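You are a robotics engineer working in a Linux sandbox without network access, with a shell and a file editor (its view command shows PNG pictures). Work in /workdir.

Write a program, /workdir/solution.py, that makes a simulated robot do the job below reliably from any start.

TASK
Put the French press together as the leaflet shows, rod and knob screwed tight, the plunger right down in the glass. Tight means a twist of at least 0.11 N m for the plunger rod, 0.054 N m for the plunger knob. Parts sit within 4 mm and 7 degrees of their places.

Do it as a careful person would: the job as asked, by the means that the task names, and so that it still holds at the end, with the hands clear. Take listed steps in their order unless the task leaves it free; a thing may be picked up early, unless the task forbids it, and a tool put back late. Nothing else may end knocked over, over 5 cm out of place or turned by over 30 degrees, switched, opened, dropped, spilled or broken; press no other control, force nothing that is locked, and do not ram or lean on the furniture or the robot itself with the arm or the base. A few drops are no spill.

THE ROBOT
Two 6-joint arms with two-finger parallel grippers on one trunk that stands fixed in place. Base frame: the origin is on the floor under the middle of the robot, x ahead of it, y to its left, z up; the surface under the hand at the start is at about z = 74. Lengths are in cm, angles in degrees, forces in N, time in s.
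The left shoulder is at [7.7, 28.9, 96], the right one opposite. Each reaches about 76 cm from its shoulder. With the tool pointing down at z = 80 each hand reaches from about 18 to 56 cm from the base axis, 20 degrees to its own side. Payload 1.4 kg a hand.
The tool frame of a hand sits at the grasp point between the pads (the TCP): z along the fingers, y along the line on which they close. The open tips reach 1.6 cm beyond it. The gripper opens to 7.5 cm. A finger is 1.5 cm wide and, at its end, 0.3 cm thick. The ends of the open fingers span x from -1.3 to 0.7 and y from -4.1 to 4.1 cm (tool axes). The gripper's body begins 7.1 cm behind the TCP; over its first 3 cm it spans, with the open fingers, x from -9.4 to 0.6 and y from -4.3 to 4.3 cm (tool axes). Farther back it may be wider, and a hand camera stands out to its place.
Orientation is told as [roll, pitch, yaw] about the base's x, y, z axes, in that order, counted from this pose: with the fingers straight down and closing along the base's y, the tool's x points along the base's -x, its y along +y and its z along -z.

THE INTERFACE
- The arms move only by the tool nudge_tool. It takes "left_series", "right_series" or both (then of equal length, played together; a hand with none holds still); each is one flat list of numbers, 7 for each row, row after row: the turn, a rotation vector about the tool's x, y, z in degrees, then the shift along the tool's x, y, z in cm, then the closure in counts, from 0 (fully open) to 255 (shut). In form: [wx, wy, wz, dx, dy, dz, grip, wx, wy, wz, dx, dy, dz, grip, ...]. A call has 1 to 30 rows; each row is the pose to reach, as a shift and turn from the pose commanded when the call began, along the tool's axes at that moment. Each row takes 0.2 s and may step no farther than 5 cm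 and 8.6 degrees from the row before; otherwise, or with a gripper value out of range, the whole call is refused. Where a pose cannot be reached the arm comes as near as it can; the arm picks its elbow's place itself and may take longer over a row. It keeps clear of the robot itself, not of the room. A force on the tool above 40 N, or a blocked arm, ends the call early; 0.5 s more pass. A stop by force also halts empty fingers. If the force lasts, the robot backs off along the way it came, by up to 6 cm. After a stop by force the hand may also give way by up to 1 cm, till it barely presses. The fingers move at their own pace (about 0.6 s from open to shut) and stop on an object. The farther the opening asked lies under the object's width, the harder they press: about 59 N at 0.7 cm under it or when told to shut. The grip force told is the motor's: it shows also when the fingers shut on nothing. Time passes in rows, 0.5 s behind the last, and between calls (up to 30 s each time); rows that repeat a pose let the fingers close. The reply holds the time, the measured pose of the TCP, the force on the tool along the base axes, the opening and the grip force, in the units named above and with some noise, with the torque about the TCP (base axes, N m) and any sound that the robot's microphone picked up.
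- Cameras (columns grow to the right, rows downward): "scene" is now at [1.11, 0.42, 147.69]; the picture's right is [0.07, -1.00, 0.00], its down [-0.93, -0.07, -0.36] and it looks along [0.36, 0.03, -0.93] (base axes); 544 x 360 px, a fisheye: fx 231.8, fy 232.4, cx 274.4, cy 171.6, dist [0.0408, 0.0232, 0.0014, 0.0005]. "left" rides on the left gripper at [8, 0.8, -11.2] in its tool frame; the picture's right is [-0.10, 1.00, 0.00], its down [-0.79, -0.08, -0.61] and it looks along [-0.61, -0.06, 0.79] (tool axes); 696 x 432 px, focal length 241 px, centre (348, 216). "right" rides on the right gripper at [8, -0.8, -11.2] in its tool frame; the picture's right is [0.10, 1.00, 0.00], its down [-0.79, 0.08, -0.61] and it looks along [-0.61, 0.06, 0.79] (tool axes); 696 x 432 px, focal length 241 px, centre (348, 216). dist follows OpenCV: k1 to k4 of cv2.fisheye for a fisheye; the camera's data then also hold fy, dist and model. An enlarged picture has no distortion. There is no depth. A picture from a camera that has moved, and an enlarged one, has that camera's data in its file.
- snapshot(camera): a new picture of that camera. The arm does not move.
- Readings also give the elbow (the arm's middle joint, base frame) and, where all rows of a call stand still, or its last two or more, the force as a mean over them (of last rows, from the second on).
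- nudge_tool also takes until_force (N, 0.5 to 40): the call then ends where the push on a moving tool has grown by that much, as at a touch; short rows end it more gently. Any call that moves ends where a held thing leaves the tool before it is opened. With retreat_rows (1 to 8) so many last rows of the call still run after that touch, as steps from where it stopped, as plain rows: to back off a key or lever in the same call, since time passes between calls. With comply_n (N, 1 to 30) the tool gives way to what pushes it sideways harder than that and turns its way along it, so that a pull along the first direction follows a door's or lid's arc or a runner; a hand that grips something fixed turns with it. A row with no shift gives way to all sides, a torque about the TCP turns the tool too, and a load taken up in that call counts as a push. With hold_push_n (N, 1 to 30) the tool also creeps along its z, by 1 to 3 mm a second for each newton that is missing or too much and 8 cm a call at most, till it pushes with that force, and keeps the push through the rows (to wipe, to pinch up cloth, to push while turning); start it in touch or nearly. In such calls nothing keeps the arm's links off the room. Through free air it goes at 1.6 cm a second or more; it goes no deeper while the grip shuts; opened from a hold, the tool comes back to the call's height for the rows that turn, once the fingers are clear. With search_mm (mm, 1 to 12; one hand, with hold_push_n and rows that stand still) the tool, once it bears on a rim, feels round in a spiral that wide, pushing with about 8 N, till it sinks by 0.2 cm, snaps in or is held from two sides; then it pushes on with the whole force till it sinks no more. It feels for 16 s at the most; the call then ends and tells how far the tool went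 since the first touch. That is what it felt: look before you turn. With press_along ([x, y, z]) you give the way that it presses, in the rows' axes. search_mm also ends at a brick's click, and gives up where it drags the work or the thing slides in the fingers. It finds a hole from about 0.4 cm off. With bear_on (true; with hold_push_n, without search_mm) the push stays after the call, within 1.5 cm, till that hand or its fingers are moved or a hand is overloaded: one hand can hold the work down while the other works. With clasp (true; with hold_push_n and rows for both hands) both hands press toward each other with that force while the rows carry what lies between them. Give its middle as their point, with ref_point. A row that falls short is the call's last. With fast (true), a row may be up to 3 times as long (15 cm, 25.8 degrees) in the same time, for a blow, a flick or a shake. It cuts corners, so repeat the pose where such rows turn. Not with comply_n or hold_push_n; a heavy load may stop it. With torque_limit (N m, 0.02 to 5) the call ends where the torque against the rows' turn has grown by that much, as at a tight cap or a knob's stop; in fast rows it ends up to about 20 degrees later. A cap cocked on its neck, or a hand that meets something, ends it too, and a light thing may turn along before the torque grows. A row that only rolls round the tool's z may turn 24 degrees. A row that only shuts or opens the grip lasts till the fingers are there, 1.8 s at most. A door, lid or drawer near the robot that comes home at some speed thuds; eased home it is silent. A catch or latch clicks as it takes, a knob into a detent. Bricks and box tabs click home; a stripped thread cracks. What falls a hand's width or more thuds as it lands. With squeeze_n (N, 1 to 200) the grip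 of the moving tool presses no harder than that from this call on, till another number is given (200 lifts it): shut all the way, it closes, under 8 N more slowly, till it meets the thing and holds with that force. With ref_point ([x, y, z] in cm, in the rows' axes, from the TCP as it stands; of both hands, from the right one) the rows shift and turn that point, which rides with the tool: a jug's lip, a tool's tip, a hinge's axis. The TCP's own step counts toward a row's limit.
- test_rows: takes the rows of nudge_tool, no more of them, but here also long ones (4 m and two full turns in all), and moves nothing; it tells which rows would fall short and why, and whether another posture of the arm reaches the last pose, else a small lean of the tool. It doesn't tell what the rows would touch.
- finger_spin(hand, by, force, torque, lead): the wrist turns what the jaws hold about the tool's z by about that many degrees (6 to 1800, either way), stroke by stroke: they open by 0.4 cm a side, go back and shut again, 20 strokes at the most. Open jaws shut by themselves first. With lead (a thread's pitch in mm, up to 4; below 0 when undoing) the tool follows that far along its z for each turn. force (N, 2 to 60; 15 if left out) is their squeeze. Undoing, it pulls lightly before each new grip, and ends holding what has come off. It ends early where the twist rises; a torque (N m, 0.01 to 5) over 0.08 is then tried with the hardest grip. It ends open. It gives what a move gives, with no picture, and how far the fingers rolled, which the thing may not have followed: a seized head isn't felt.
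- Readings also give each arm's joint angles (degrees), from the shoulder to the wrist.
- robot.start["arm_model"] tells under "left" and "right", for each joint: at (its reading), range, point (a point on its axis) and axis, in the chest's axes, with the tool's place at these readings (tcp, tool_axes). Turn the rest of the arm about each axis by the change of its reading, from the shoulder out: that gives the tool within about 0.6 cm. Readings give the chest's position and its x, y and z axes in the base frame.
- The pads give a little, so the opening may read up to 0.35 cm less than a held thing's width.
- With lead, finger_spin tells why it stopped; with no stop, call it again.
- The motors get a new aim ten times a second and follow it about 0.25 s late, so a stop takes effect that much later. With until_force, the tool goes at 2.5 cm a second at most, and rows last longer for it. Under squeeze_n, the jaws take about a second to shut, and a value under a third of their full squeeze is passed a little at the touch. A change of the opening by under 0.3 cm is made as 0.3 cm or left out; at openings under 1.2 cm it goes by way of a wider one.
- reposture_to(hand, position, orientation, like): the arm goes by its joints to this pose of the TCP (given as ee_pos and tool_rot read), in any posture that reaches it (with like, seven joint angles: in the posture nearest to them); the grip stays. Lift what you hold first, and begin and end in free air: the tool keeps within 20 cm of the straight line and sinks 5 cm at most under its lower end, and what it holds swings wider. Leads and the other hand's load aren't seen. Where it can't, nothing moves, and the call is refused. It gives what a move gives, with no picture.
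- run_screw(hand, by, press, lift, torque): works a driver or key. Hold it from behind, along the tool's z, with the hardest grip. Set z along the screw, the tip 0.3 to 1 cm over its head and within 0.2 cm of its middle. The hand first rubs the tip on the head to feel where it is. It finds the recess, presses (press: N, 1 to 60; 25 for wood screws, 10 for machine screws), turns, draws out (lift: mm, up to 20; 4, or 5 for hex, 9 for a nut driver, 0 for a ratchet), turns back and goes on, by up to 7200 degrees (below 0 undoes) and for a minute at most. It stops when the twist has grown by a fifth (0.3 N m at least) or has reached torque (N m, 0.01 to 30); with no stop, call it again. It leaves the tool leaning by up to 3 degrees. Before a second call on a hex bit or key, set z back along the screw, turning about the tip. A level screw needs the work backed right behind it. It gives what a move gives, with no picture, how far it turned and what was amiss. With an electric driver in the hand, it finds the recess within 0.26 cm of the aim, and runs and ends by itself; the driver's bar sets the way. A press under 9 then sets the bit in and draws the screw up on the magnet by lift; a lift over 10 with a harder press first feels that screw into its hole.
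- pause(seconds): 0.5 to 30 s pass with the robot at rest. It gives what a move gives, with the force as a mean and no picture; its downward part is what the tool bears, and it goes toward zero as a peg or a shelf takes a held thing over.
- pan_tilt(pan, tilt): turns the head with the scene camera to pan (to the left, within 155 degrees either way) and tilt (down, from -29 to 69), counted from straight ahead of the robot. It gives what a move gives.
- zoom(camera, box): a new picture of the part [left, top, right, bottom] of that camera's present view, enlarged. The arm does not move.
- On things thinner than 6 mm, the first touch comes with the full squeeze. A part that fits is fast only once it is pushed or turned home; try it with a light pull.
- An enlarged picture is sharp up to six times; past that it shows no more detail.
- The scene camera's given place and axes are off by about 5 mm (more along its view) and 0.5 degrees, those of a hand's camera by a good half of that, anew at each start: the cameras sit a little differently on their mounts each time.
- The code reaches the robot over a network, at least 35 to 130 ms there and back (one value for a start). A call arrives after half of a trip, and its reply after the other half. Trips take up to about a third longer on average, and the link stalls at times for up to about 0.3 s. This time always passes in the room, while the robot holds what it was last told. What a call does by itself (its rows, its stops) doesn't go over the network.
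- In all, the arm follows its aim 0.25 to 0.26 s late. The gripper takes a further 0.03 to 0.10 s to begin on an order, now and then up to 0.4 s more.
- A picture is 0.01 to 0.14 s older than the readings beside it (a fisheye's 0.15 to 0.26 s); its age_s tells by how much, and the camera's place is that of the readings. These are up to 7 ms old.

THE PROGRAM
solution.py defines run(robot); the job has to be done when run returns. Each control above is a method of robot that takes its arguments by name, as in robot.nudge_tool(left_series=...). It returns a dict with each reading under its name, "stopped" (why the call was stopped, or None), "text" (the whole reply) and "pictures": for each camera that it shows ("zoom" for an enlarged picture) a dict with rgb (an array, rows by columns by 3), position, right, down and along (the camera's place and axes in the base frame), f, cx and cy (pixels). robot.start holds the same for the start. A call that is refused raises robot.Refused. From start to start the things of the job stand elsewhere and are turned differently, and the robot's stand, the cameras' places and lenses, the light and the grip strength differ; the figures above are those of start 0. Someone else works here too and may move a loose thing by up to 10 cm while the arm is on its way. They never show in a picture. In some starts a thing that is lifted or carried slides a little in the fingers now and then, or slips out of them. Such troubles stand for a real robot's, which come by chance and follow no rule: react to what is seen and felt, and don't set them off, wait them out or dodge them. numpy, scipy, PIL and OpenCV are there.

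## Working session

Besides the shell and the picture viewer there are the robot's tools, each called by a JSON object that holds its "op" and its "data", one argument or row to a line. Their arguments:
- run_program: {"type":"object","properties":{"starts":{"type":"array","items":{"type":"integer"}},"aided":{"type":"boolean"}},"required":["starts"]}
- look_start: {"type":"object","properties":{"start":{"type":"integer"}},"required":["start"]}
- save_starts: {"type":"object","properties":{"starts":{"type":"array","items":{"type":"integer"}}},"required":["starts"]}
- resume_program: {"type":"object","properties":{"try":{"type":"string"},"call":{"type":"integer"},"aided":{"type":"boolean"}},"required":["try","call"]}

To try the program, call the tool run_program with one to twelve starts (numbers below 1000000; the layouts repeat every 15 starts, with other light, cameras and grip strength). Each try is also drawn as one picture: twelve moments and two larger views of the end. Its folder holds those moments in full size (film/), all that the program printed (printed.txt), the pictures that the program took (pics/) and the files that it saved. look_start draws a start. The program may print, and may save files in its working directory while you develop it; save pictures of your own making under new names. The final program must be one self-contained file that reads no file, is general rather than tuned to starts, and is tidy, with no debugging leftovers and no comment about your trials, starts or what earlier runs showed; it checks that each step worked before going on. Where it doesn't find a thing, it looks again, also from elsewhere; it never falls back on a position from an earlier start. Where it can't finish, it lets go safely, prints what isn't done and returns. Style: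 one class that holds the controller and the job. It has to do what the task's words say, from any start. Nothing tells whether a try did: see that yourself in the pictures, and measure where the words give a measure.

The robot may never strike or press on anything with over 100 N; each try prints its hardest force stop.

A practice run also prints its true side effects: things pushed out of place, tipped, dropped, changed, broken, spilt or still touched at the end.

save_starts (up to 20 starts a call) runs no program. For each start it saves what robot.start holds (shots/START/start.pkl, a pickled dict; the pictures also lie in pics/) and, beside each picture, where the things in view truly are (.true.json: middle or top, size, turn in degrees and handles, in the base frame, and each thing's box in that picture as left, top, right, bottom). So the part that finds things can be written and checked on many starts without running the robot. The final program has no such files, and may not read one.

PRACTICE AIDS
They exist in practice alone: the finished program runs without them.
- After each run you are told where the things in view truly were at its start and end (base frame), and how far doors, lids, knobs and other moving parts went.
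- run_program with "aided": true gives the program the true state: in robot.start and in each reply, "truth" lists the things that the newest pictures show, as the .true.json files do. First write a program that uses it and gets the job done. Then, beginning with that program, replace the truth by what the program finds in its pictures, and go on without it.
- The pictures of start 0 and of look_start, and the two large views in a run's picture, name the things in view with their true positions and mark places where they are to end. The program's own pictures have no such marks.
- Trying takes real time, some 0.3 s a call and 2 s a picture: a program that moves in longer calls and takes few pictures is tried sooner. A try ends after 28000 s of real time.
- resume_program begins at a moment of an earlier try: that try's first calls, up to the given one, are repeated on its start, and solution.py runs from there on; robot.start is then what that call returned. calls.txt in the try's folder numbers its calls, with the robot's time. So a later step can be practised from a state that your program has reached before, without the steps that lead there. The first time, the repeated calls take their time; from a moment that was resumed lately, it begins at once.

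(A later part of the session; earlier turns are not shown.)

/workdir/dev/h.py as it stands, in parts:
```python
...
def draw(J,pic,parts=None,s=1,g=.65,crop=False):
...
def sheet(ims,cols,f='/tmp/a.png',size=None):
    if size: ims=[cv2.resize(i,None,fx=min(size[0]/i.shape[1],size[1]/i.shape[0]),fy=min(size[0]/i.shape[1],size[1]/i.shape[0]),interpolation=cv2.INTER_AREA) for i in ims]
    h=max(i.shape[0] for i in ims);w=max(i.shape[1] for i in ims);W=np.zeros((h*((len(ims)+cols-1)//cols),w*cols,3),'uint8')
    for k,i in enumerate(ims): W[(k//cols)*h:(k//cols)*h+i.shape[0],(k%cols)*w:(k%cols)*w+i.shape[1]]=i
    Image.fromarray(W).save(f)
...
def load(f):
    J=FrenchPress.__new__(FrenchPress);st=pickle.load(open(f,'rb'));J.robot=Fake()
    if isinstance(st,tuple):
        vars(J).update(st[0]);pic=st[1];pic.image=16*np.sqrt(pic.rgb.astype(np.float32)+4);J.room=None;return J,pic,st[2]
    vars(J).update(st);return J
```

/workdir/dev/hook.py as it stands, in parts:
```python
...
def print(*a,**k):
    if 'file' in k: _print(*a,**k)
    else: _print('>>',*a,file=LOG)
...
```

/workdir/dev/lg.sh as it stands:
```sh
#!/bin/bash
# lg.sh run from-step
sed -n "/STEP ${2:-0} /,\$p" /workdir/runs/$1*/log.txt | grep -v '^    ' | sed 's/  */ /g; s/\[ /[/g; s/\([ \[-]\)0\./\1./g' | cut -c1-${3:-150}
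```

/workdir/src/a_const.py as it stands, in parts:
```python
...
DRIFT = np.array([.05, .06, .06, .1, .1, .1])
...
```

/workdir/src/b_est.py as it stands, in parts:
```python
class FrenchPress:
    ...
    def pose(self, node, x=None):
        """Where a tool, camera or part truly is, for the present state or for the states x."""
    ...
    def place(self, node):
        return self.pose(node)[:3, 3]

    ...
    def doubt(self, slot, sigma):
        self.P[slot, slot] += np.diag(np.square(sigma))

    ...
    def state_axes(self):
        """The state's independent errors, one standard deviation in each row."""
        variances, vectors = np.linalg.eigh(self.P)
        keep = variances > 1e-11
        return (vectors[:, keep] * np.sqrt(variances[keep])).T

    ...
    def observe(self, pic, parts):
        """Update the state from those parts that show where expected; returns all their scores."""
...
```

```bash
cd /workdir; dev/lg.sh 045_start6 6 170 | head -75
```

```text
STEP 6 call 183 t 379.1
 pick left plunger rod lean 24 q [6. 44. 65. 47. 89. -1.]
 o59 c188 l f240 rod68 gua76 lid80 bus78 gla47 | .2 .04
 settle [.03 .06 .21] 1
 o60 c191 l f240 rod69 gua75 lid80 bus74 gla49 | .0 .02
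 width .49 55.2
 o61 c201 l f240 cro50 sil57 red56 gol44 spi65 gua71 lid84 bus41 kno74 gla53 fra66 | .2 .12 load [-.1 -.12 -.01]
 o62 c201 l f240 rod49 | .0 .00 load [. . .]
 o63 c201 l f240 rod60 | .1 .01 load [-.77 -.24 -.74]
 o64 c208 r f895 cro36 sil39 red38 gol72 spi50 rod54 fra50 | .5 .16 load [.12 .1 -.3 ]
 o65 c208 s f1346 cro29 sil30 red37 gol46 spi43 rod55 kno68 fra68 | .0 .03 load [.08 .2 -.15]
 o66 c208 l f900 cro23 red18 gol16 spi35 rod65 fra48 | .2 .19 load [.01 -.01 . ]
 o67 c215 r f920 cro27 sil49 red65 gol66 spi39 rod56 fra56 | .1 .06 load [.01 -.04 . ]
 o68 c215 s f1346 cro28 sil46 red32 gol54 spi43 rod67 kno66 fra68 | .0 .03 load [-. .03 -.03]
 o69 c215 l f920 cro16 sil16 red19 gol36 spi33 rod69 fra49 | .2 .02 load [.01 .01 -.01]
 LOWER [0 0] [.35 -.24 .71]
 STROKE l 15 4 False [.07 .11 .12] h .00
 o70 c223 r f385 cro59 sil74 red83 gol72 spi76 | .0 .00 load [.03 -.37 -1.35]
 o71 c223 s f1346 cro56 sil58 red69 gol64 spi70 | .0 .01 load [.13 .31 -.18]
 o72 c223 l f405 cro41 sil65 red66 gol57 spi65 | .4 .28 load [-.25 -.28 .02]
 PULL True [2.6 2.78 2.79]
 STROKE l 142.5 4 False [-.35 -.96 .01] h .00
 o73 c232 r f573 cro56 sil72 red78 gol73 spi74 rod59 fra72 | .0 .01
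 o74 c232 s f1346 cro40 sil60 red60 gol59 spi36 rod39 kno66 fra68 | .0 .03
 o75 c232 l f581 cro47 sil68 red73 gol72 spi70 rod55 fra42 | .3 .33
 o76 c233 l f240 cro44 red72 gol58 spi68 rod51 lid55 kno47 fra40 | .6 .07
 o77 c234 s f1346 cro46 sil58 red68 gol55 spi69 rod60 kno68 fra67 | .0 .01
 o78 c234 l f240 cro44 red70 gol60 spi68 rod51 lid78 kno54 fra63 | .3 .33
 err red[-.33 .03 .01] gol[-.33 .03 .01] spi[-.33 .03 .01] rod[-.22 .06 1.43] [('spi', [76.0, 76.6]), ('rod', [77.1, 93.8])] rel [174.0, 91.0]
STEP 7 call 235 t 481.6
 o79 c241 r f240 cro67 spi63 rod47 | .2 .20
 o80 c242 s f1346 cro46 sil58 red70 gol54 spi70 rod62 fra63 | .0 .00
 o81 c242 r f240 cro67 spi66 rod50 | .2 .14
 settle [-.02 .03 -.37] 1
 o82 c245 r f240 cro70 sil66 red72 gol67 spi65 rod49 | .0 .02
 o83 c246 s f1346 cro49 sil60 red76 gol52 spi73 rod59 fra58 | .0 .01
 o84 c246 r f240 cro70 sil67 red72 gol68 spi65 rod49 | .0 .03
 STROKE r 150.0 12 False [-.18 -.24 -.01] h 4.59
 o85 c254 r f240 cro65 sil60 red58 gol80 spi63 rod65 gua80 bus82 gla53 fra79 | .4 .17
 o86 c256 r f240 cro71 sil84 red75 gol76 spi63 rod50 | .2 .14
 o87 c257 s f1346 cro44 sil57 red69 gol55 spi71 rod59 fra60 | .0 .01
 o88 c257 r f240 cro71 sil78 red79 gol69 spi65 rod51 | .2 .11
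 STROKE r 150.0 12 False [-.12 -.2 -.04] h 4.65
 o89 c264 r f240 cro71 sil54 red64 gol89 spi60 rod65 gua82 bus83 gla52 fra81 | .1 .13
 o90 c266 r f240 cro70 sil69 red77 gol70 spi64 rod51 | .1 .09
 o91 c267 s f1346 cro44 sil61 red77 gol57 spi71 rod59 fra56 | .0 .01
 o92 c267 r f240 cro69 sil65 red81 gol65 spi65 rod52 | .2 .12
 STROKE r 150.0 12 False [-.24 -.08 -.04] h 4.73
 o93 c276 r f240 cro64 sil61 red53 gol68 spi72 rod67 gua81 bus85 gla53 fra80 | .1 .12
 o94 c278 r f240 cro68 sil73 red78 gol75 spi63 rod53 | .2 .10
 o95 c279 s f1346 cro44 sil59 red76 gol59 spi72 rod57 fra60 | .0 .00
 o96 c279 r f240 cro67 sil66 red81 gol65 spi66 rod53 | .1 .06
 STROKE r 150.0 12 False [-.12 -.23 -.06] h 4.79
 o97 c286 r f240 cro68 sil60 red62 gol73 spi68 rod65 gua80 bus80 gla48 fra82 | .1 .08
 o98 c288 r f240 cro73 sil74 red77 gol74 spi66 rod52 | .1 .11
 o99 c289 s f1346 cro46 sil58 red75 gol52 spi72 rod58 fra64 | .0 .01
 o100 c289 r f240 cro73 sil71 red78 gol69 spi67 rod53 | .3 .11
 STROKE r 150.0 12 False [-.1 -.09 -.04] h 4.85
 o101 c299 r f240 cro73 sil44 red52 gol82 spi68 rod65 gua78 bus81 gla48 fra80 | .1 .19
 o102 c301 r f240 cro73 sil71 red78 gol79 spi63 rod52 | .2 .10
 o103 c302 s f1346 cro45 sil57 red71 gol51 spi70 rod55 fra61 | .0 .00
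 o104 c302 r f240 cro73 sil65 red83 gol71 spi66 rod51 | .1 .10
 STROKE r 150.0 12 False [-.04 -.14 -.09] h 4.83
 o105 c309 r f240 cro67 sil60 red66 gol64 spi74 rod64 gua78 bus78 gla50 fra78 | .1 .13
 o106 c311 r f240 cro73 sil69 red80 gol76 spi66 rod54 | .2 .07
 o107 c312 s f1346 cro46 sil58 red73 gol58 spi71 rod54 fra55 | .0 .01
 o108 c312 r f240 cro72 sil67 red81 gol74 spi67 rod52 | .1 .13
 STROKE r 150.0 12 False [-.12 -.1 -.06] h 4.80
 o109 c319 r f240 cro72 sil50 red59 gol80 spi65 rod62 gua77 bus79 gla47 fra82 | .1 .15
 o110 c321 r f240 cro72 sil75 red76 gol79 spi61 rod52 | .3 .09
 o111 c322 s f1346 cro44 sil58 red69 gol55 spi69 rod55 fra47 | .0 .01
 o112 c322 r f240 cro71 sil66 red82 gol71 spi63 rod51 | .1 .09
 STROKE r 150.0 12 False [-.13 -.16 -.06] h 4.77
 o113 c331 r f240 cro68 sil55 red65 gol69 spi75 rod65 gua78 bus77 gla47 fra80 | .2 .12
 o114 c333 r f240 cro72 sil68 red82 gol70 spi65 rod52 | .1 .03
```

View /workdir/runs/045_start6/film.png

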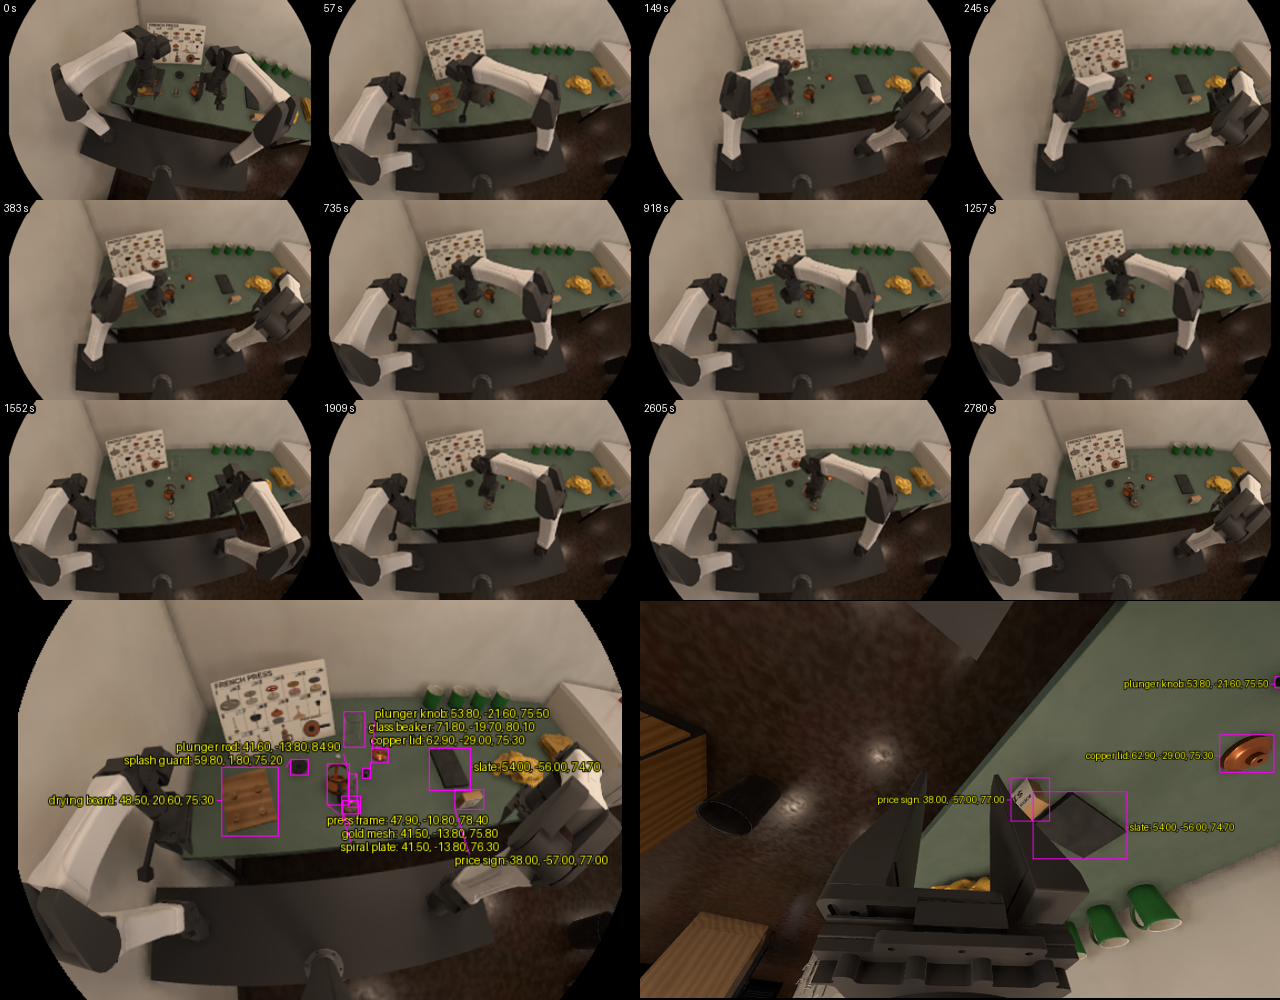

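```bash
cd /workdir; cat dev/sh.py; python3 dev/sh.py 045_start6 60 63 64 66 73 78; grep -E "^c(19[2-9]|20[0-3]) " runs/045_start6/send.txt | sed 's/dq.*F \[/F [/' | cut -c1-200; grep STROKE runs/045_start6/log.txt | sed -n '10,40p' | awk '{printf "%s %s %s|", $3,$5,$NF}'
```

```text
import sys,cv2,numpy as np
# sh.py run n1 n2 ... : sheet of overlays (prefix r for raw picture)
exec(open('/workdir/dev/h.py').read())
run=glob.glob(f'/workdir/runs/{sys.argv[1]}*')[0];ims=[]
for a in sys.argv[2:]:
    if a[0]=='r': ims.append((255*(pickle.load(open(f'{run}/o{int(a[1:]):03d}.pkl','rb'))[1].rgb/255.)**.65).astype('uint8'))
    else: ims.append(cv2.imread(f'{run}/v{int(a):03d}.jpg')[...,::-1])
sheet(ims,2 if len(ims)<5 else 3,size=(696,432) if len(ims)<5 else (520,330))
c192 l n6 F [-0.4  0.4  0.4] z 89.34 w 2.44
c193 l n10 F [ 0.1  0.2 -0.4] z 89.41 w 2.44
c194 l n10 F [-0.4 -0.4  0. ] z 89.57 w 2.44
c195 l n10 F [-3.1  0.5 -0.7] z 88.94 w 2.44
c196 l n10 F [ 0.3 -0.9 -0.3] z 89.19 w 2.44
c197 l n2 F [-0.3  0.5 -0.5] z 89.14 w 0.49
c198 l n6 F [-0.5  0.  -1.1] z 91.72 w 0.49
c199 l n30 F [ 0.8  0.3 -0.8] z 94.65 w 0.49
c200 l n2 F [-1.4  1.8  0.1] z 94.56 w 0.49
c202 l n10 F [-0.6 -0.5 -0.7] z 93.93 w 0.49
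c203 l n10 F [ 0.5 -0.9 -1.5] z 94.12 w 0.49
150.0 False 4.77|150.0 False 4.77|150.0 False 4.77|150.0 False 4.77|150.0 False 4.81|150.0 False 4.82|150.0 True 4.78|150.0 True 4.77|150.0 True 4.79|150.0 True 4.86|150.0 True 4.88|150.0 True 4.91|150.0 True 4.93|150.0 True 4.94|150.0 True 4.94|150.0 True 4.93|150.0 True 4.93|150.0 True 4.93|150.0 True 4.93|150.0 True 4.94|157.5 True 4.95|157.5 True 4.92|157.5 True 4.92|157.5 True 4.90|157.5 True 4.90|157.5 True 4.90|157.5 True 4.92|157.5 True 4.88|157.5 True 4.89|157.5 True 4.86|157.5 True 4.81|
```

View /tmp/a.png

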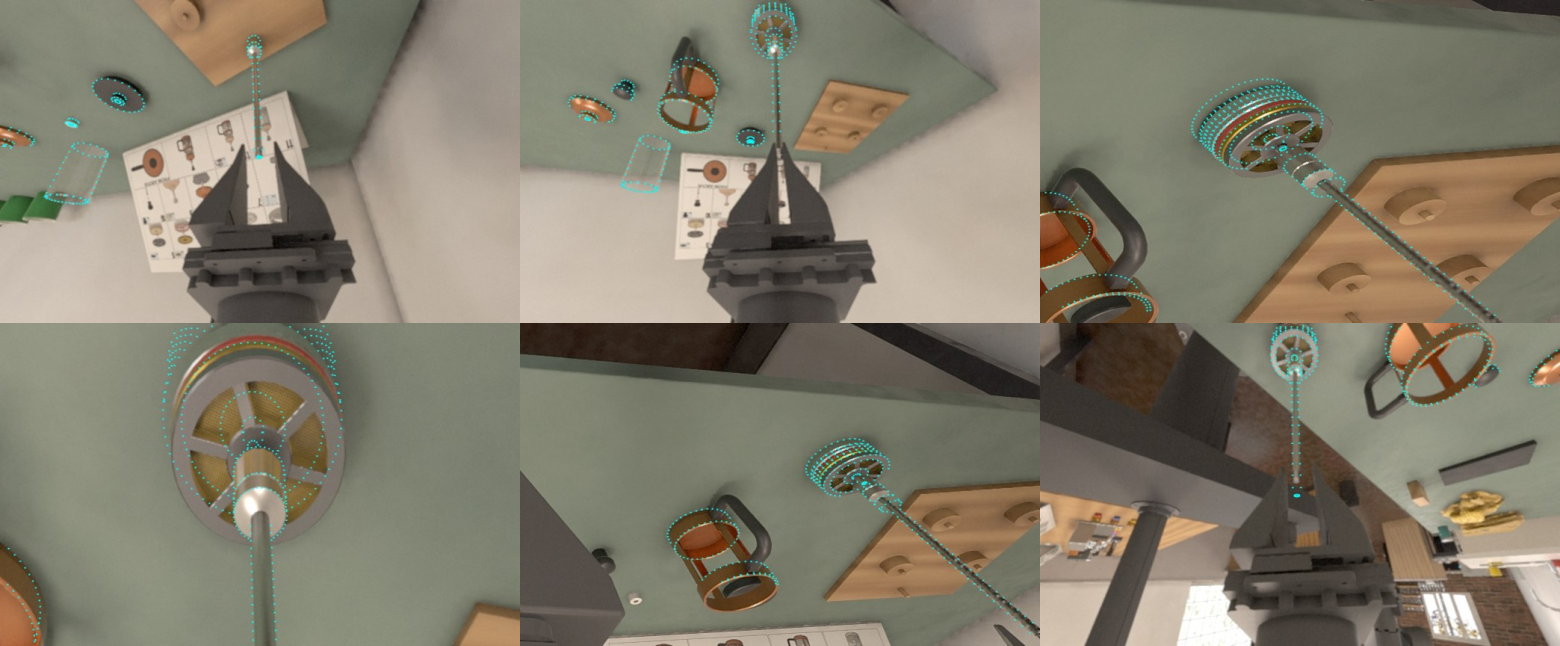

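```bash
cd /workdir; dev/lg.sh 045_start7 6 170 | head -34; echo; dev/lg.sh 045_start7 8 170 | head -24; grep -n "STEP 1 \|PUT" -A1 runs/045_start7/log.txt | head
```

```text
STEP 6 call 211 t 426.8
 pick left plunger rod lean 16 q [5. 39. 71. 54. 89. -3.]
 o68 c216 l f240 rod66 gua46 gla50 fra74 | .2 .08
 settle [.01 . .39] 1
 o69 c219 l f240 rod66 gua40 gla52 fra71 | .2 .10
 width .48 51.2
 o70 c225 l f240 cro62 sil65 red58 gol41 spi58 gua68 bus78 kno46 gla63 fra70 | .3 .09 load [-.01 .1 -.01]
 o71 c225 l f240 rod54 | .1 .00 load [.11 -.02 . ]
 o72 c225 l f240 rod54 | .0 .00 load [.3 .16 -.07]
>> Trouble: the plunger rod has slipped.
 RECOVER call 225 0
 o73 c235 s f749 cro69 sil77 red73 gol71 spi78 gua83 lid83 bus88 kno61 gla68 fra74 | .0 .03 load [. -.01 . ]
 found [('cro', array([35., -2.])), ('gua', array([70., -29.])), ('lid', array([34., -35.])), ('bus', array([47., -29.])), ('kno', array([51., -35.])), ('gla', array([64.
 o74 c237 l f240 cro58 sil62 red55 gol36 spi54 gua67 bus78 kno45 gla62 fra68 | .1 .05 load [. -.04 -.03]
 o75 c237 l f240 rod59 | .0 .00 load [-.27 -.11 .01]
 o76 c242 r f904 cro64 sil75 red82 gol65 spi77 rod75 fra56 | .1 .10 load [-.03 . .12]
 o77 c242 s f1342 cro47 sil61 red78 gol67 spi77 rod82 fra73 | .1 .02 load [-.04 -.08 .03]
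 o78 c242 l f962 cro49 sil61 red65 gol67 spi68 rod70 | .2 .06 load [-. -.02 .01]
 o79 c249 r f920 cro58 sil69 red62 gol69 spi66 rod74 fra58 | .0 .02 load [.09 -. .05]
 o80 c249 s f1342 cro40 sil57 red78 gol69 spi75 rod75 fra67 | .0 .01 load [.05 .12 -.08]
 o81 c249 l f962 cro41 sil59 red70 gol61 spi67 rod72 | .1 .04 load [-.02 -.02 .01]
 LOWER [0 0] [.1 -.09 -.29]
 STROKE l 15 4 False [.08 .16 .01] h .00
 o82 c257 r f386 cro62 sil74 red80 gol77 spi74 | .0 .01 load [-.24 -.53 -.98]
 o83 c257 s f1342 | .0 .00 load [. . .]
 o84 c257 l f428 cro54 sil58 red56 gol71 spi65 | .2 .15 load [.31 .48 -.25]
 PULL True [2.39 2.39 2.66]
 STROKE l 120.0 4 False [.16 .17 .01] h .00
 o85 c266 r f587 cro58 sil66 red77 gol72 spi69 rod72 lid68 fra33 | .4 .23
 o86 c266 s f1342 cro53 sil66 red65 gol65 spi43 rod58 fra62 | .0 .01
 o87 c266 l f615 cro78 sil60 red65 gol71 spi59 rod56 | .4 .31
 o88 c267 l f240 cro64 sil71 red36 gol35 spi65 rod57 gua64 lid83 bus72 kno38 gla43 fra53 | .6 .36
 err red[-.26 -.39 .01] gol[-.26 -.39 .01] spi[-.26 -.39 .01] rod[-.08 -.21 -.01] [('spi', [76.0, 76.6]), ('rod', [77.1, 93.8])] rel [114.0, 85.0]
STEP 7 call 268 t 531.9

STEP 8 call 393 t 873.3
 o124 c397 r f240 cro37 sil48 red50 gol69 spi64 rod56 | .5 .34
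 settle [.04 .06 .23] 1
 o125 c400 r f240 cro28 sil44 red52 gol66 spi58 rod61 | .4 .21
>> Trouble: the fingers did not close on the plunger rod.
 RECOVER call 406 0
 o126 c416 s f749 cro17 sil17 red20 gol18 spi18 rod10 gua82 lid83 bus88 kno64 gla68 fra74 | .0 .01
 found [('cro', array([34., 2.])), ('gua', array([70., -29.])), ('lid', array([34., -35.])), ('bus', array([47., -29.])), ('kno', array([51., -35.])), ('gla', array([64.,
 o127 c420 r f240 cro36 sil48 red53 gol75 spi64 rod56 | .4 .42
 o128 c423 r f240 cro20 sil34 red46 gol68 spi55 rod62 | .6 .30
>> Trouble: the fingers did not close on the plunger rod.
 RECOVER call 426 0
 o129 c436 s f749 cro16 sil10 red14 gol20 spi18 rod06 gua83 lid83 bus88 kno64 gla68 fra73 | .0 .01
 found [('cro', array([34., 6.])), ('gua', array([70., -29.])), ('lid', array([34., -35.])), ('bus', array([47., -29.])), ('kno', array([51., -35.])), ('gla', array([64.,
 o130 c440 r f240 cro38 sil41 red53 gol74 spi62 rod57 | .6 .32
 o131 c443 r f240 cro24 sil43 red48 gol66 spi58 rod63 | .4 .23
>> Trouble: the fingers did not close on the plunger rod.
 RECOVER call 447 0
 o132 c457 s f749 cro14 sil13 red15 gol21 spi17 rod07 gua83 lid83 bus88 kno62 gla69 fra73 | .0 .01
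 found [('cro', array([33., 9.])), ('gua', array([70., -29.])), ('lid', array([34., -35.])), ('bus', array([47., -29.])), ('kno', array([51., -35.])), ('gla', array([64.,
 o133 c461 r f240 cro36 sil47 red57 gol76 spi60 rod53 | .5 .28
 o134 c462 s f1296 cro43 sil83 red58 gol76 spi56 rod67 | .0 .00
 o135 c462 r f240 cro36 sil46 red57 gol75 spi61 rod53 | .3 .08
 o136 c465 r f240 cro28 sil32 red37 gol60 spi57 rod56 | .4 .23
10:STEP 1 call 28 t 62.9
11- pick left cross plate lean 32 q [31. 63. 61. 25. 87. -5.]
--
17: PUT cross plate [35. -2. 74.]
18-  o9 c45 l f240 lid72 gla57 fra67 | 0.4 0.20 load [-0.01 -0.13  0.17]
```

```bash
cd /workdir; python3 dev/sh.py 045_start7 123 124 125 128; dev/lg.sh 045_start7 7 170 | sed -n '38,48p'; grep -E "^c(39[4-9]|40[0-8]) " runs/045_start7/send.txt | sed 's/dq.*lag/lag/; s/  */ /g' | cut -c1-200
```

```text
 STROKE r 195.0 12 False [.05 .05 -.09] h 2.95
 o117 c359 r f240 cro64 sil76 red66 gol58 spi83 rod73 lid85 gla65 fra78 | .2 .10
 o118 c361 r f240 cro68 sil73 red68 gol66 spi66 rod73 | .1 .05
 STROKE r 195.0 12 False [-.15 -.24 -.05] h 2.91
 o119 c369 r f240 cro55 sil72 red56 gol56 spi81 rod71 lid84 gla65 fra71 | .1 .08
 o120 c371 r f240 cro68 sil61 red63 gol58 spi64 rod76 | .1 .07
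 STROKE r 195.0 12 False [-.27 .05 -.07] h 2.87
 o121 c380 r f240 cro62 sil72 red65 gol52 spi83 rod72 lid84 gla66 fra78 | .1 .04
 o122 c382 r f240 cro68 sil74 red69 gol65 spi67 rod71 | .1 .03
 STROKE r 195.0 12 True [-.09 .01 -. ] h 2.83
 o123 c391 r f240 cro61 sil66 red71 gol60 spi68 rod75 gla70 fra70 | .2 .03
c394 r n2 lag [-0.18 0.7 -0.5 0.19 -0.1 -0.32] F [-2.2 -1.3 -1.6] z 96.60 w 3.38
c395 r n30 lag [-0.14 0.35 0.32 -0.21 -0.42 0.09] F [0.4 0.5 0.6] z 80.11 w 3.38
c396 r n3 lag [-0.27 0.51 0.19 -0.01 -0.43 -0.32] F [-0.7 -0.1 1.4] z 78.17 w 3.38
c398 r n10 lag [ 0.08 -0.46 -0.14 -0.04 0.01 0.07] F [ 0.8 0.1 -0.5] z 78.03 w 3.38
c399 r n5 lag [ 0.47 -0.59 -0.16 -0.06 0.44 0.2 ] F [ 1.7 -0.5 -1.2] z 78.42 w 3.38
c401 r n5 lag [ 0.33 0.71 -0.55 -0.22 0.34 0.12] F [-0.7 -1.1 1.5] z 78.36 w 3.38
c402 r n10 lag [-0.02 0.1 -0.3 0.41 -0.03 -0.23] F [-0.9 -1.3 -0.3] z 78.44 w 3.38
c403 r n10 lag [ 0.04 0.14 -0.13 0.28 -0.18 -0.03] F [-0.3 0.2 1.7] z 78.36 w 3.38
c404 r n10 lag [ 0.1 0.29 -0.18 0.23 -0.07 0.15] F [-0.6 0.5 0. ] z 78.39 w 3.38
c405 r n10 lag [ 0.07 0.33 -0.06 0.19 -0.15 -0.1 ] F [-1.7 -0.5 0.8] z 78.35 w 3.38
c406 r n2 lag [ 0.06 0.34 -0.07 0.29 -0.04 -0.2 ] F [-0.4 -0.3 0.8] z 78.39 w 0.00
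c407 r n2 lag [ 0.03 0.35 -0.04 0.1 -0.03 -0.2 ] F [-0.2 -0.4 -0.4] z 78.39 w 1.79
c408 r n7 lag [-0.3 0.61 -0.09 -0.13 -0.61 0.06] F [-1.3 -0.1 0. ] z 77.98 w 1.79
```

View /tmp/a.png

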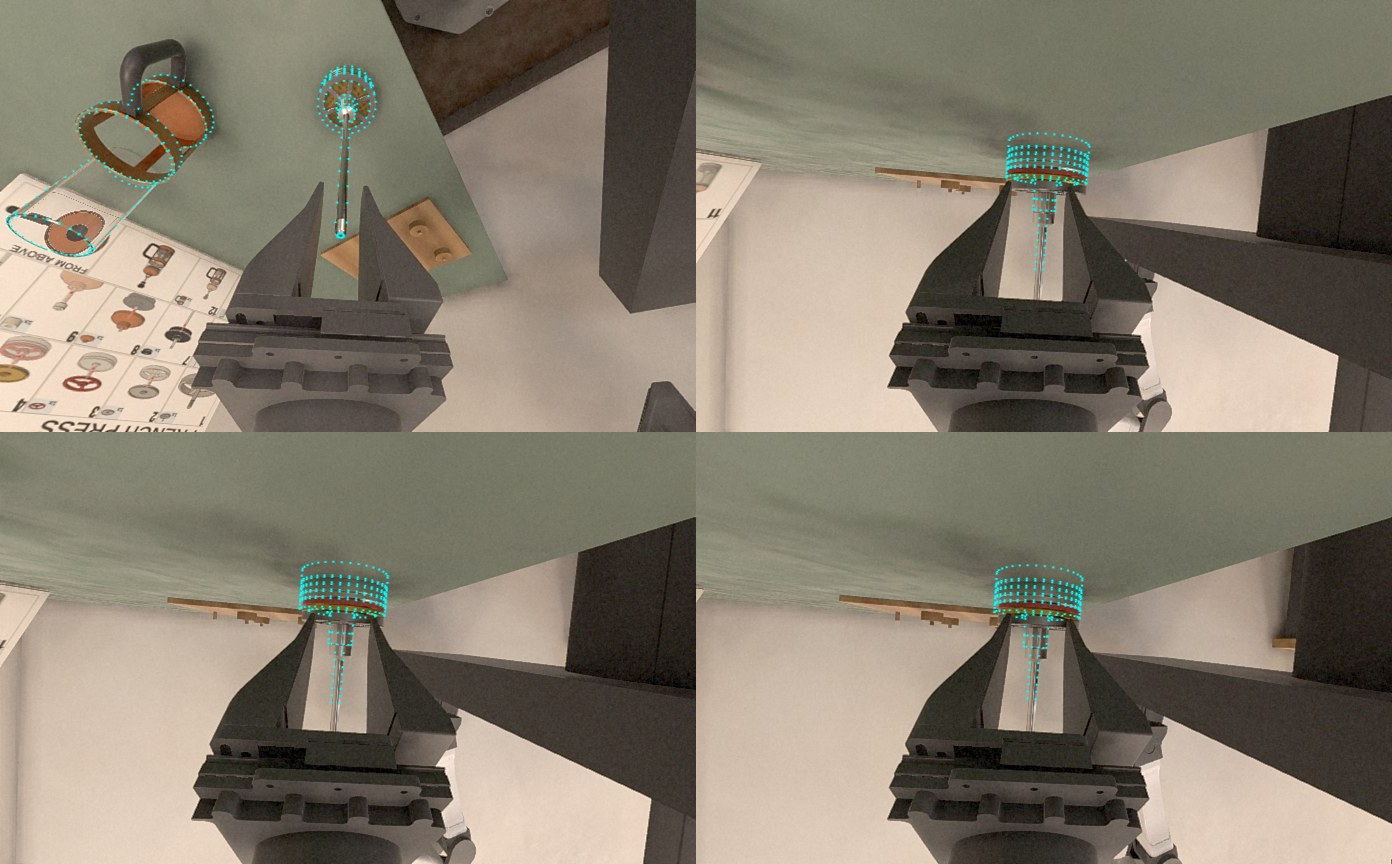

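```bash
cd /workdir; cat > /tmp/t1.py <<'E'
exec(open('/workdir/dev/h.py').read())
def sn(n): return n.split()[1][:3] if n.split()[0] in('plunger','press','guide','splash','copper') else n[:3]
ims=[]
for k in (124,125,127):
  for m in (0,2,4,8):
    J,pic,parts=load(f'/workdir/runs/045_start7/o{k:03d}.pkl');a=J.right;p0=J.place(a)-J.place(J.cross)
    J.doubt(a.zeros,m*DRIFT)
    ax=J.state_axes();X=J.x+ax*.01;sg=np.sqrt((((J.pose(a,X)[:,:3,3]-J.pose(J.cross,X)[:,:3,3]-p0)/.01)**2).sum(0))
    t=time.time();sc=J.observe(pic,parts);print(k,m,'sigma',sg,'moved',J.place(a)-J.place(J.cross)-p0,' '.join('%s%02d'%(sn(n),v*100) for n,v in sc.items() if v==v),'%.2f'%np.nanmean(list(sc.values())),'%.1fs'%(time.time()-t))
    if k==125 and m in(0,8): ims.append(draw(J,pic,s=4,crop=True))
    if k==124 and m in(0,8): ims.append(draw(J,pic,s=4,crop=True))
sheet(ims,4,size=(380,560))
E
python3 /tmp/t1.py
```

```text
124 0 sigma [0.2  0.17 0.11] moved [0.52 0.29 0.25] cro37 sil48 red50 gol69 spi64 rod56 0.54 0.2s
124 2 sigma [0.23 0.19 0.14] moved [0.52 0.29 0.25] cro38 sil47 red49 gol69 spi63 rod55 0.54 0.2s
124 4 sigma [0.31 0.23 0.22] moved [ 0.5   0.34 -0.53] cro67 sil70 red77 gol78 spi75 rod67 0.73 0.1s
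124 8 sigma [0.52 0.36 0.39] moved [ 0.49  0.38 -0.54] cro68 sil71 red75 gol78 spi75 rod68 fra18 0.65 0.2s
125 0 sigma [0.04 0.07 0.03] moved [ 0.04 -0.28 -0.13] cro28 sil44 red52 gol66 spi58 rod61 0.52 0.1s
125 2 sigma [0.13 0.11 0.1 ] moved [ 0.06 -0.36 -0.13] cro33 sil45 red51 gol70 spi57 rod60 0.53 0.2s
125 4 sigma [0.24 0.17 0.19] moved [ 0.09 -0.53 -0.08] cro35 sil45 red51 gol72 spi60 rod62 0.55 0.2s
125 8 sigma [0.48 0.33 0.38] moved [ 0.12 -0.79 -0.8 ] cro71 sil74 red73 gol74 spi72 rod69 0.73 0.2s
127 0 sigma [0.15 0.12 0.09] moved [0.31 0.21 0.16] cro36 sil48 red53 gol75 spi64 rod56 0.56 0.2s
127 2 sigma [0.19 0.14 0.13] moved [0.31 0.21 0.16] cro36 sil48 red53 gol75 spi63 rod56 0.56 0.2s
127 4 sigma [0.28 0.2  0.22] moved [0.3  0.23 0.15] cro37 sil48 red53 gol76 spi64 rod56 0.56 0.2s
127 8 sigma [0.5  0.35 0.41] moved [ 0.28  0.51 -0.68] cro68 sil74 red75 gol78 spi74 rod69 0.73 0.2s
```

View /tmp/a.png

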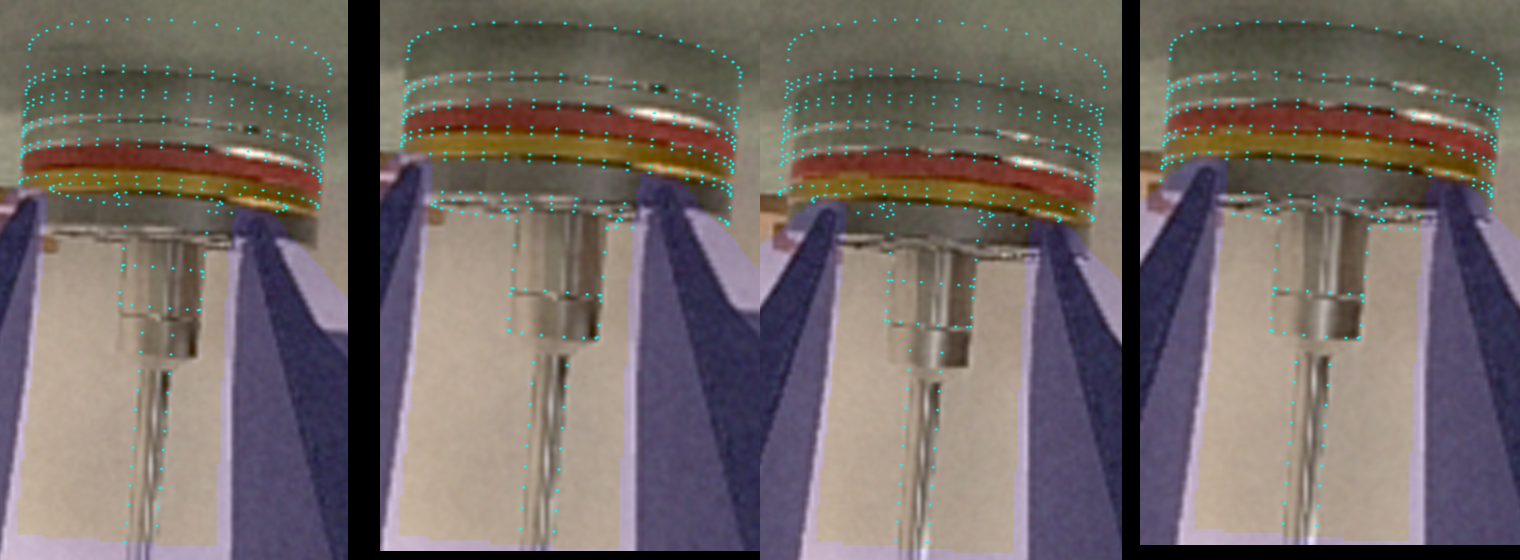

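```bash
cd /workdir; cat > /tmp/t2.py <<'E'
exec(open('/workdir/dev/h.py').read())
ims=[]
for k in (60,62,64,65,67):
    J,pic,parts=load(f'/workdir/runs/045_start6/o{k:03d}.pkl')
    print(k,J.place(J.rod),J.place(J.left),J.place(J.cross))
    ims.append(draw(J,pic,[J.rod,J.spiral],s=4 if k<63 else 2,crop=True))
sheet(ims,5,size=(310,560))
E
python3 /tmp/t2.py
```

```text
60 [56.83 24.61 74.81] [56.72 24.65 91.77] [35.54 -2.02 74.01]
62 [35.39 -2.1  80.21] [35.48 -2.05 94.54] [35.55 -2.   74.01]
64 [35.52 -2.01 79.1 ] [35.98 -1.63 94.19] [35.55 -2.   74.01]
65 [35.66 -1.93 78.8 ] [35.96 -1.64 94.13] [35.57 -2.01 74.01]
67 [35.67 -2.03 78.35] [36.04 -1.7  94.01] [35.58 -1.99 74.01]
```

View /tmp/a.png

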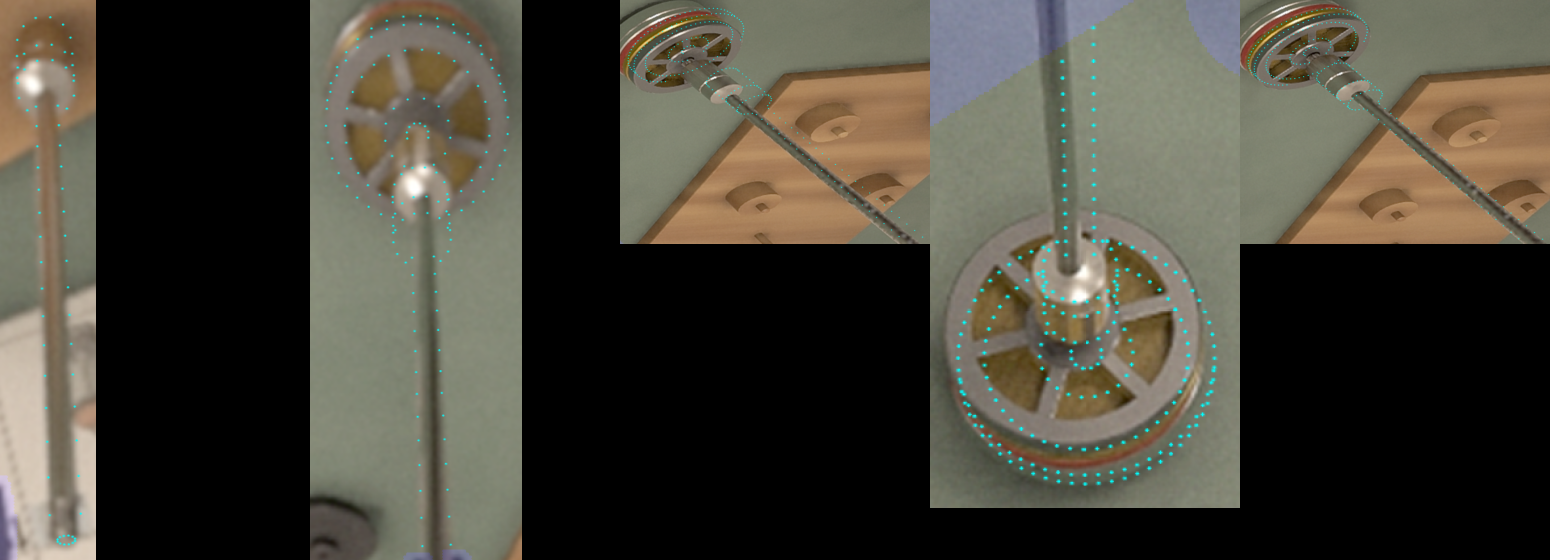

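```bash
cd /workdir; cat > /tmp/t3.py <<'E'
exec(open('/workdir/dev/h.py').read())
def sn(n): return n.split()[1][:3] if n.split()[0] in('plunger','press','guide','splash','copper') else n[:3]
def fmt(sc): return ' '.join('%s%02d'%(sn(n),v*100) for n,v in sc.items() if v==v)
for run,k in (('045_start6',62),('045_start6',64),('045_start6',65),('045_start6',66),('045_start7',71),('045_start7',76)):
  for sz in (0,.5,1,1.5,2):
    J,pic,parts=load(f'/workdir/runs/{run}/o{k:03d}.pkl');a=J.left;p0=J.place(J.rod)
    J.doubt(J.rod.slot,np.array([1.5,3,0,.25,.05,sz])*(sz>0))
    sc=J.observe(pic,[J.rod]);print(k,sz,'moved',J.place(J.rod)-p0,fmt(sc))
E
python3 /tmp/t3.py
```

```text
62 0 moved [0. 0. 0.] rod49
62 0.5 moved [-0.42 -0.08 -1.42] rod65
62 1 moved [-0.19  0.05 -1.9 ] rod67
62 1.5 moved [-0.06  0.11 -2.13] rod65
62 2 moved [ 0.01  0.15 -2.28] rod66
64 0 moved [ 0.34  0.09 -0.41] rod54
64 0.5 moved [ 0.46 -0.1  -1.19] rod74
64 1 moved [ 0.52 -0.02 -1.3 ] rod75
64 1.5 moved [ 0.54  0.   -1.33] rod74
64 2 moved [ 0.81  0.52 -0.9 ] rod59
65 0 moved [ 0.08  0.21 -0.14] rod70
65 0.5 moved [ 0.31  0.16 -0.7 ] rod75
65 1 moved [ 0.27  0.28 -0.41] rod58
65 1.5 moved [ 0.52  0.15 -1.1 ] rod76
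65 2 moved [ 0.54  0.15 -1.14] rod76
66 0 moved [ 0.    0.   -0.01] rod66
66 0.5 moved [ 0.28  0.11 -0.73] rod78
66 1 moved [ 0.3   0.12 -0.78] rod78
66 1.5 moved [ 0.31  0.12 -0.79] rod78
66 2 moved [ 0.31  0.12 -0.8 ] rod78
71 0 moved [ 0.11 -0.02  0.  ] rod54
71 0.5 moved [ 0.48  0.15 -0.18] rod55
71 1 moved [ 0.04 -0.04  0.17] rod55
71 1.5 moved [ 0.04 -0.03  0.15] rod57
71 2 moved [ 0.01 -0.05  0.21] rod54
76 0 moved [ 0.02 -0.    0.03] rod75
76 0.5 moved [0.08 0.01 0.05] rod76
76 1 moved [0.08 0.01 0.05] rod76
76 1.5 moved [0.08 0.01 0.05] rod76
76 2 moved [0.08 0.01 0.05] rod76
```

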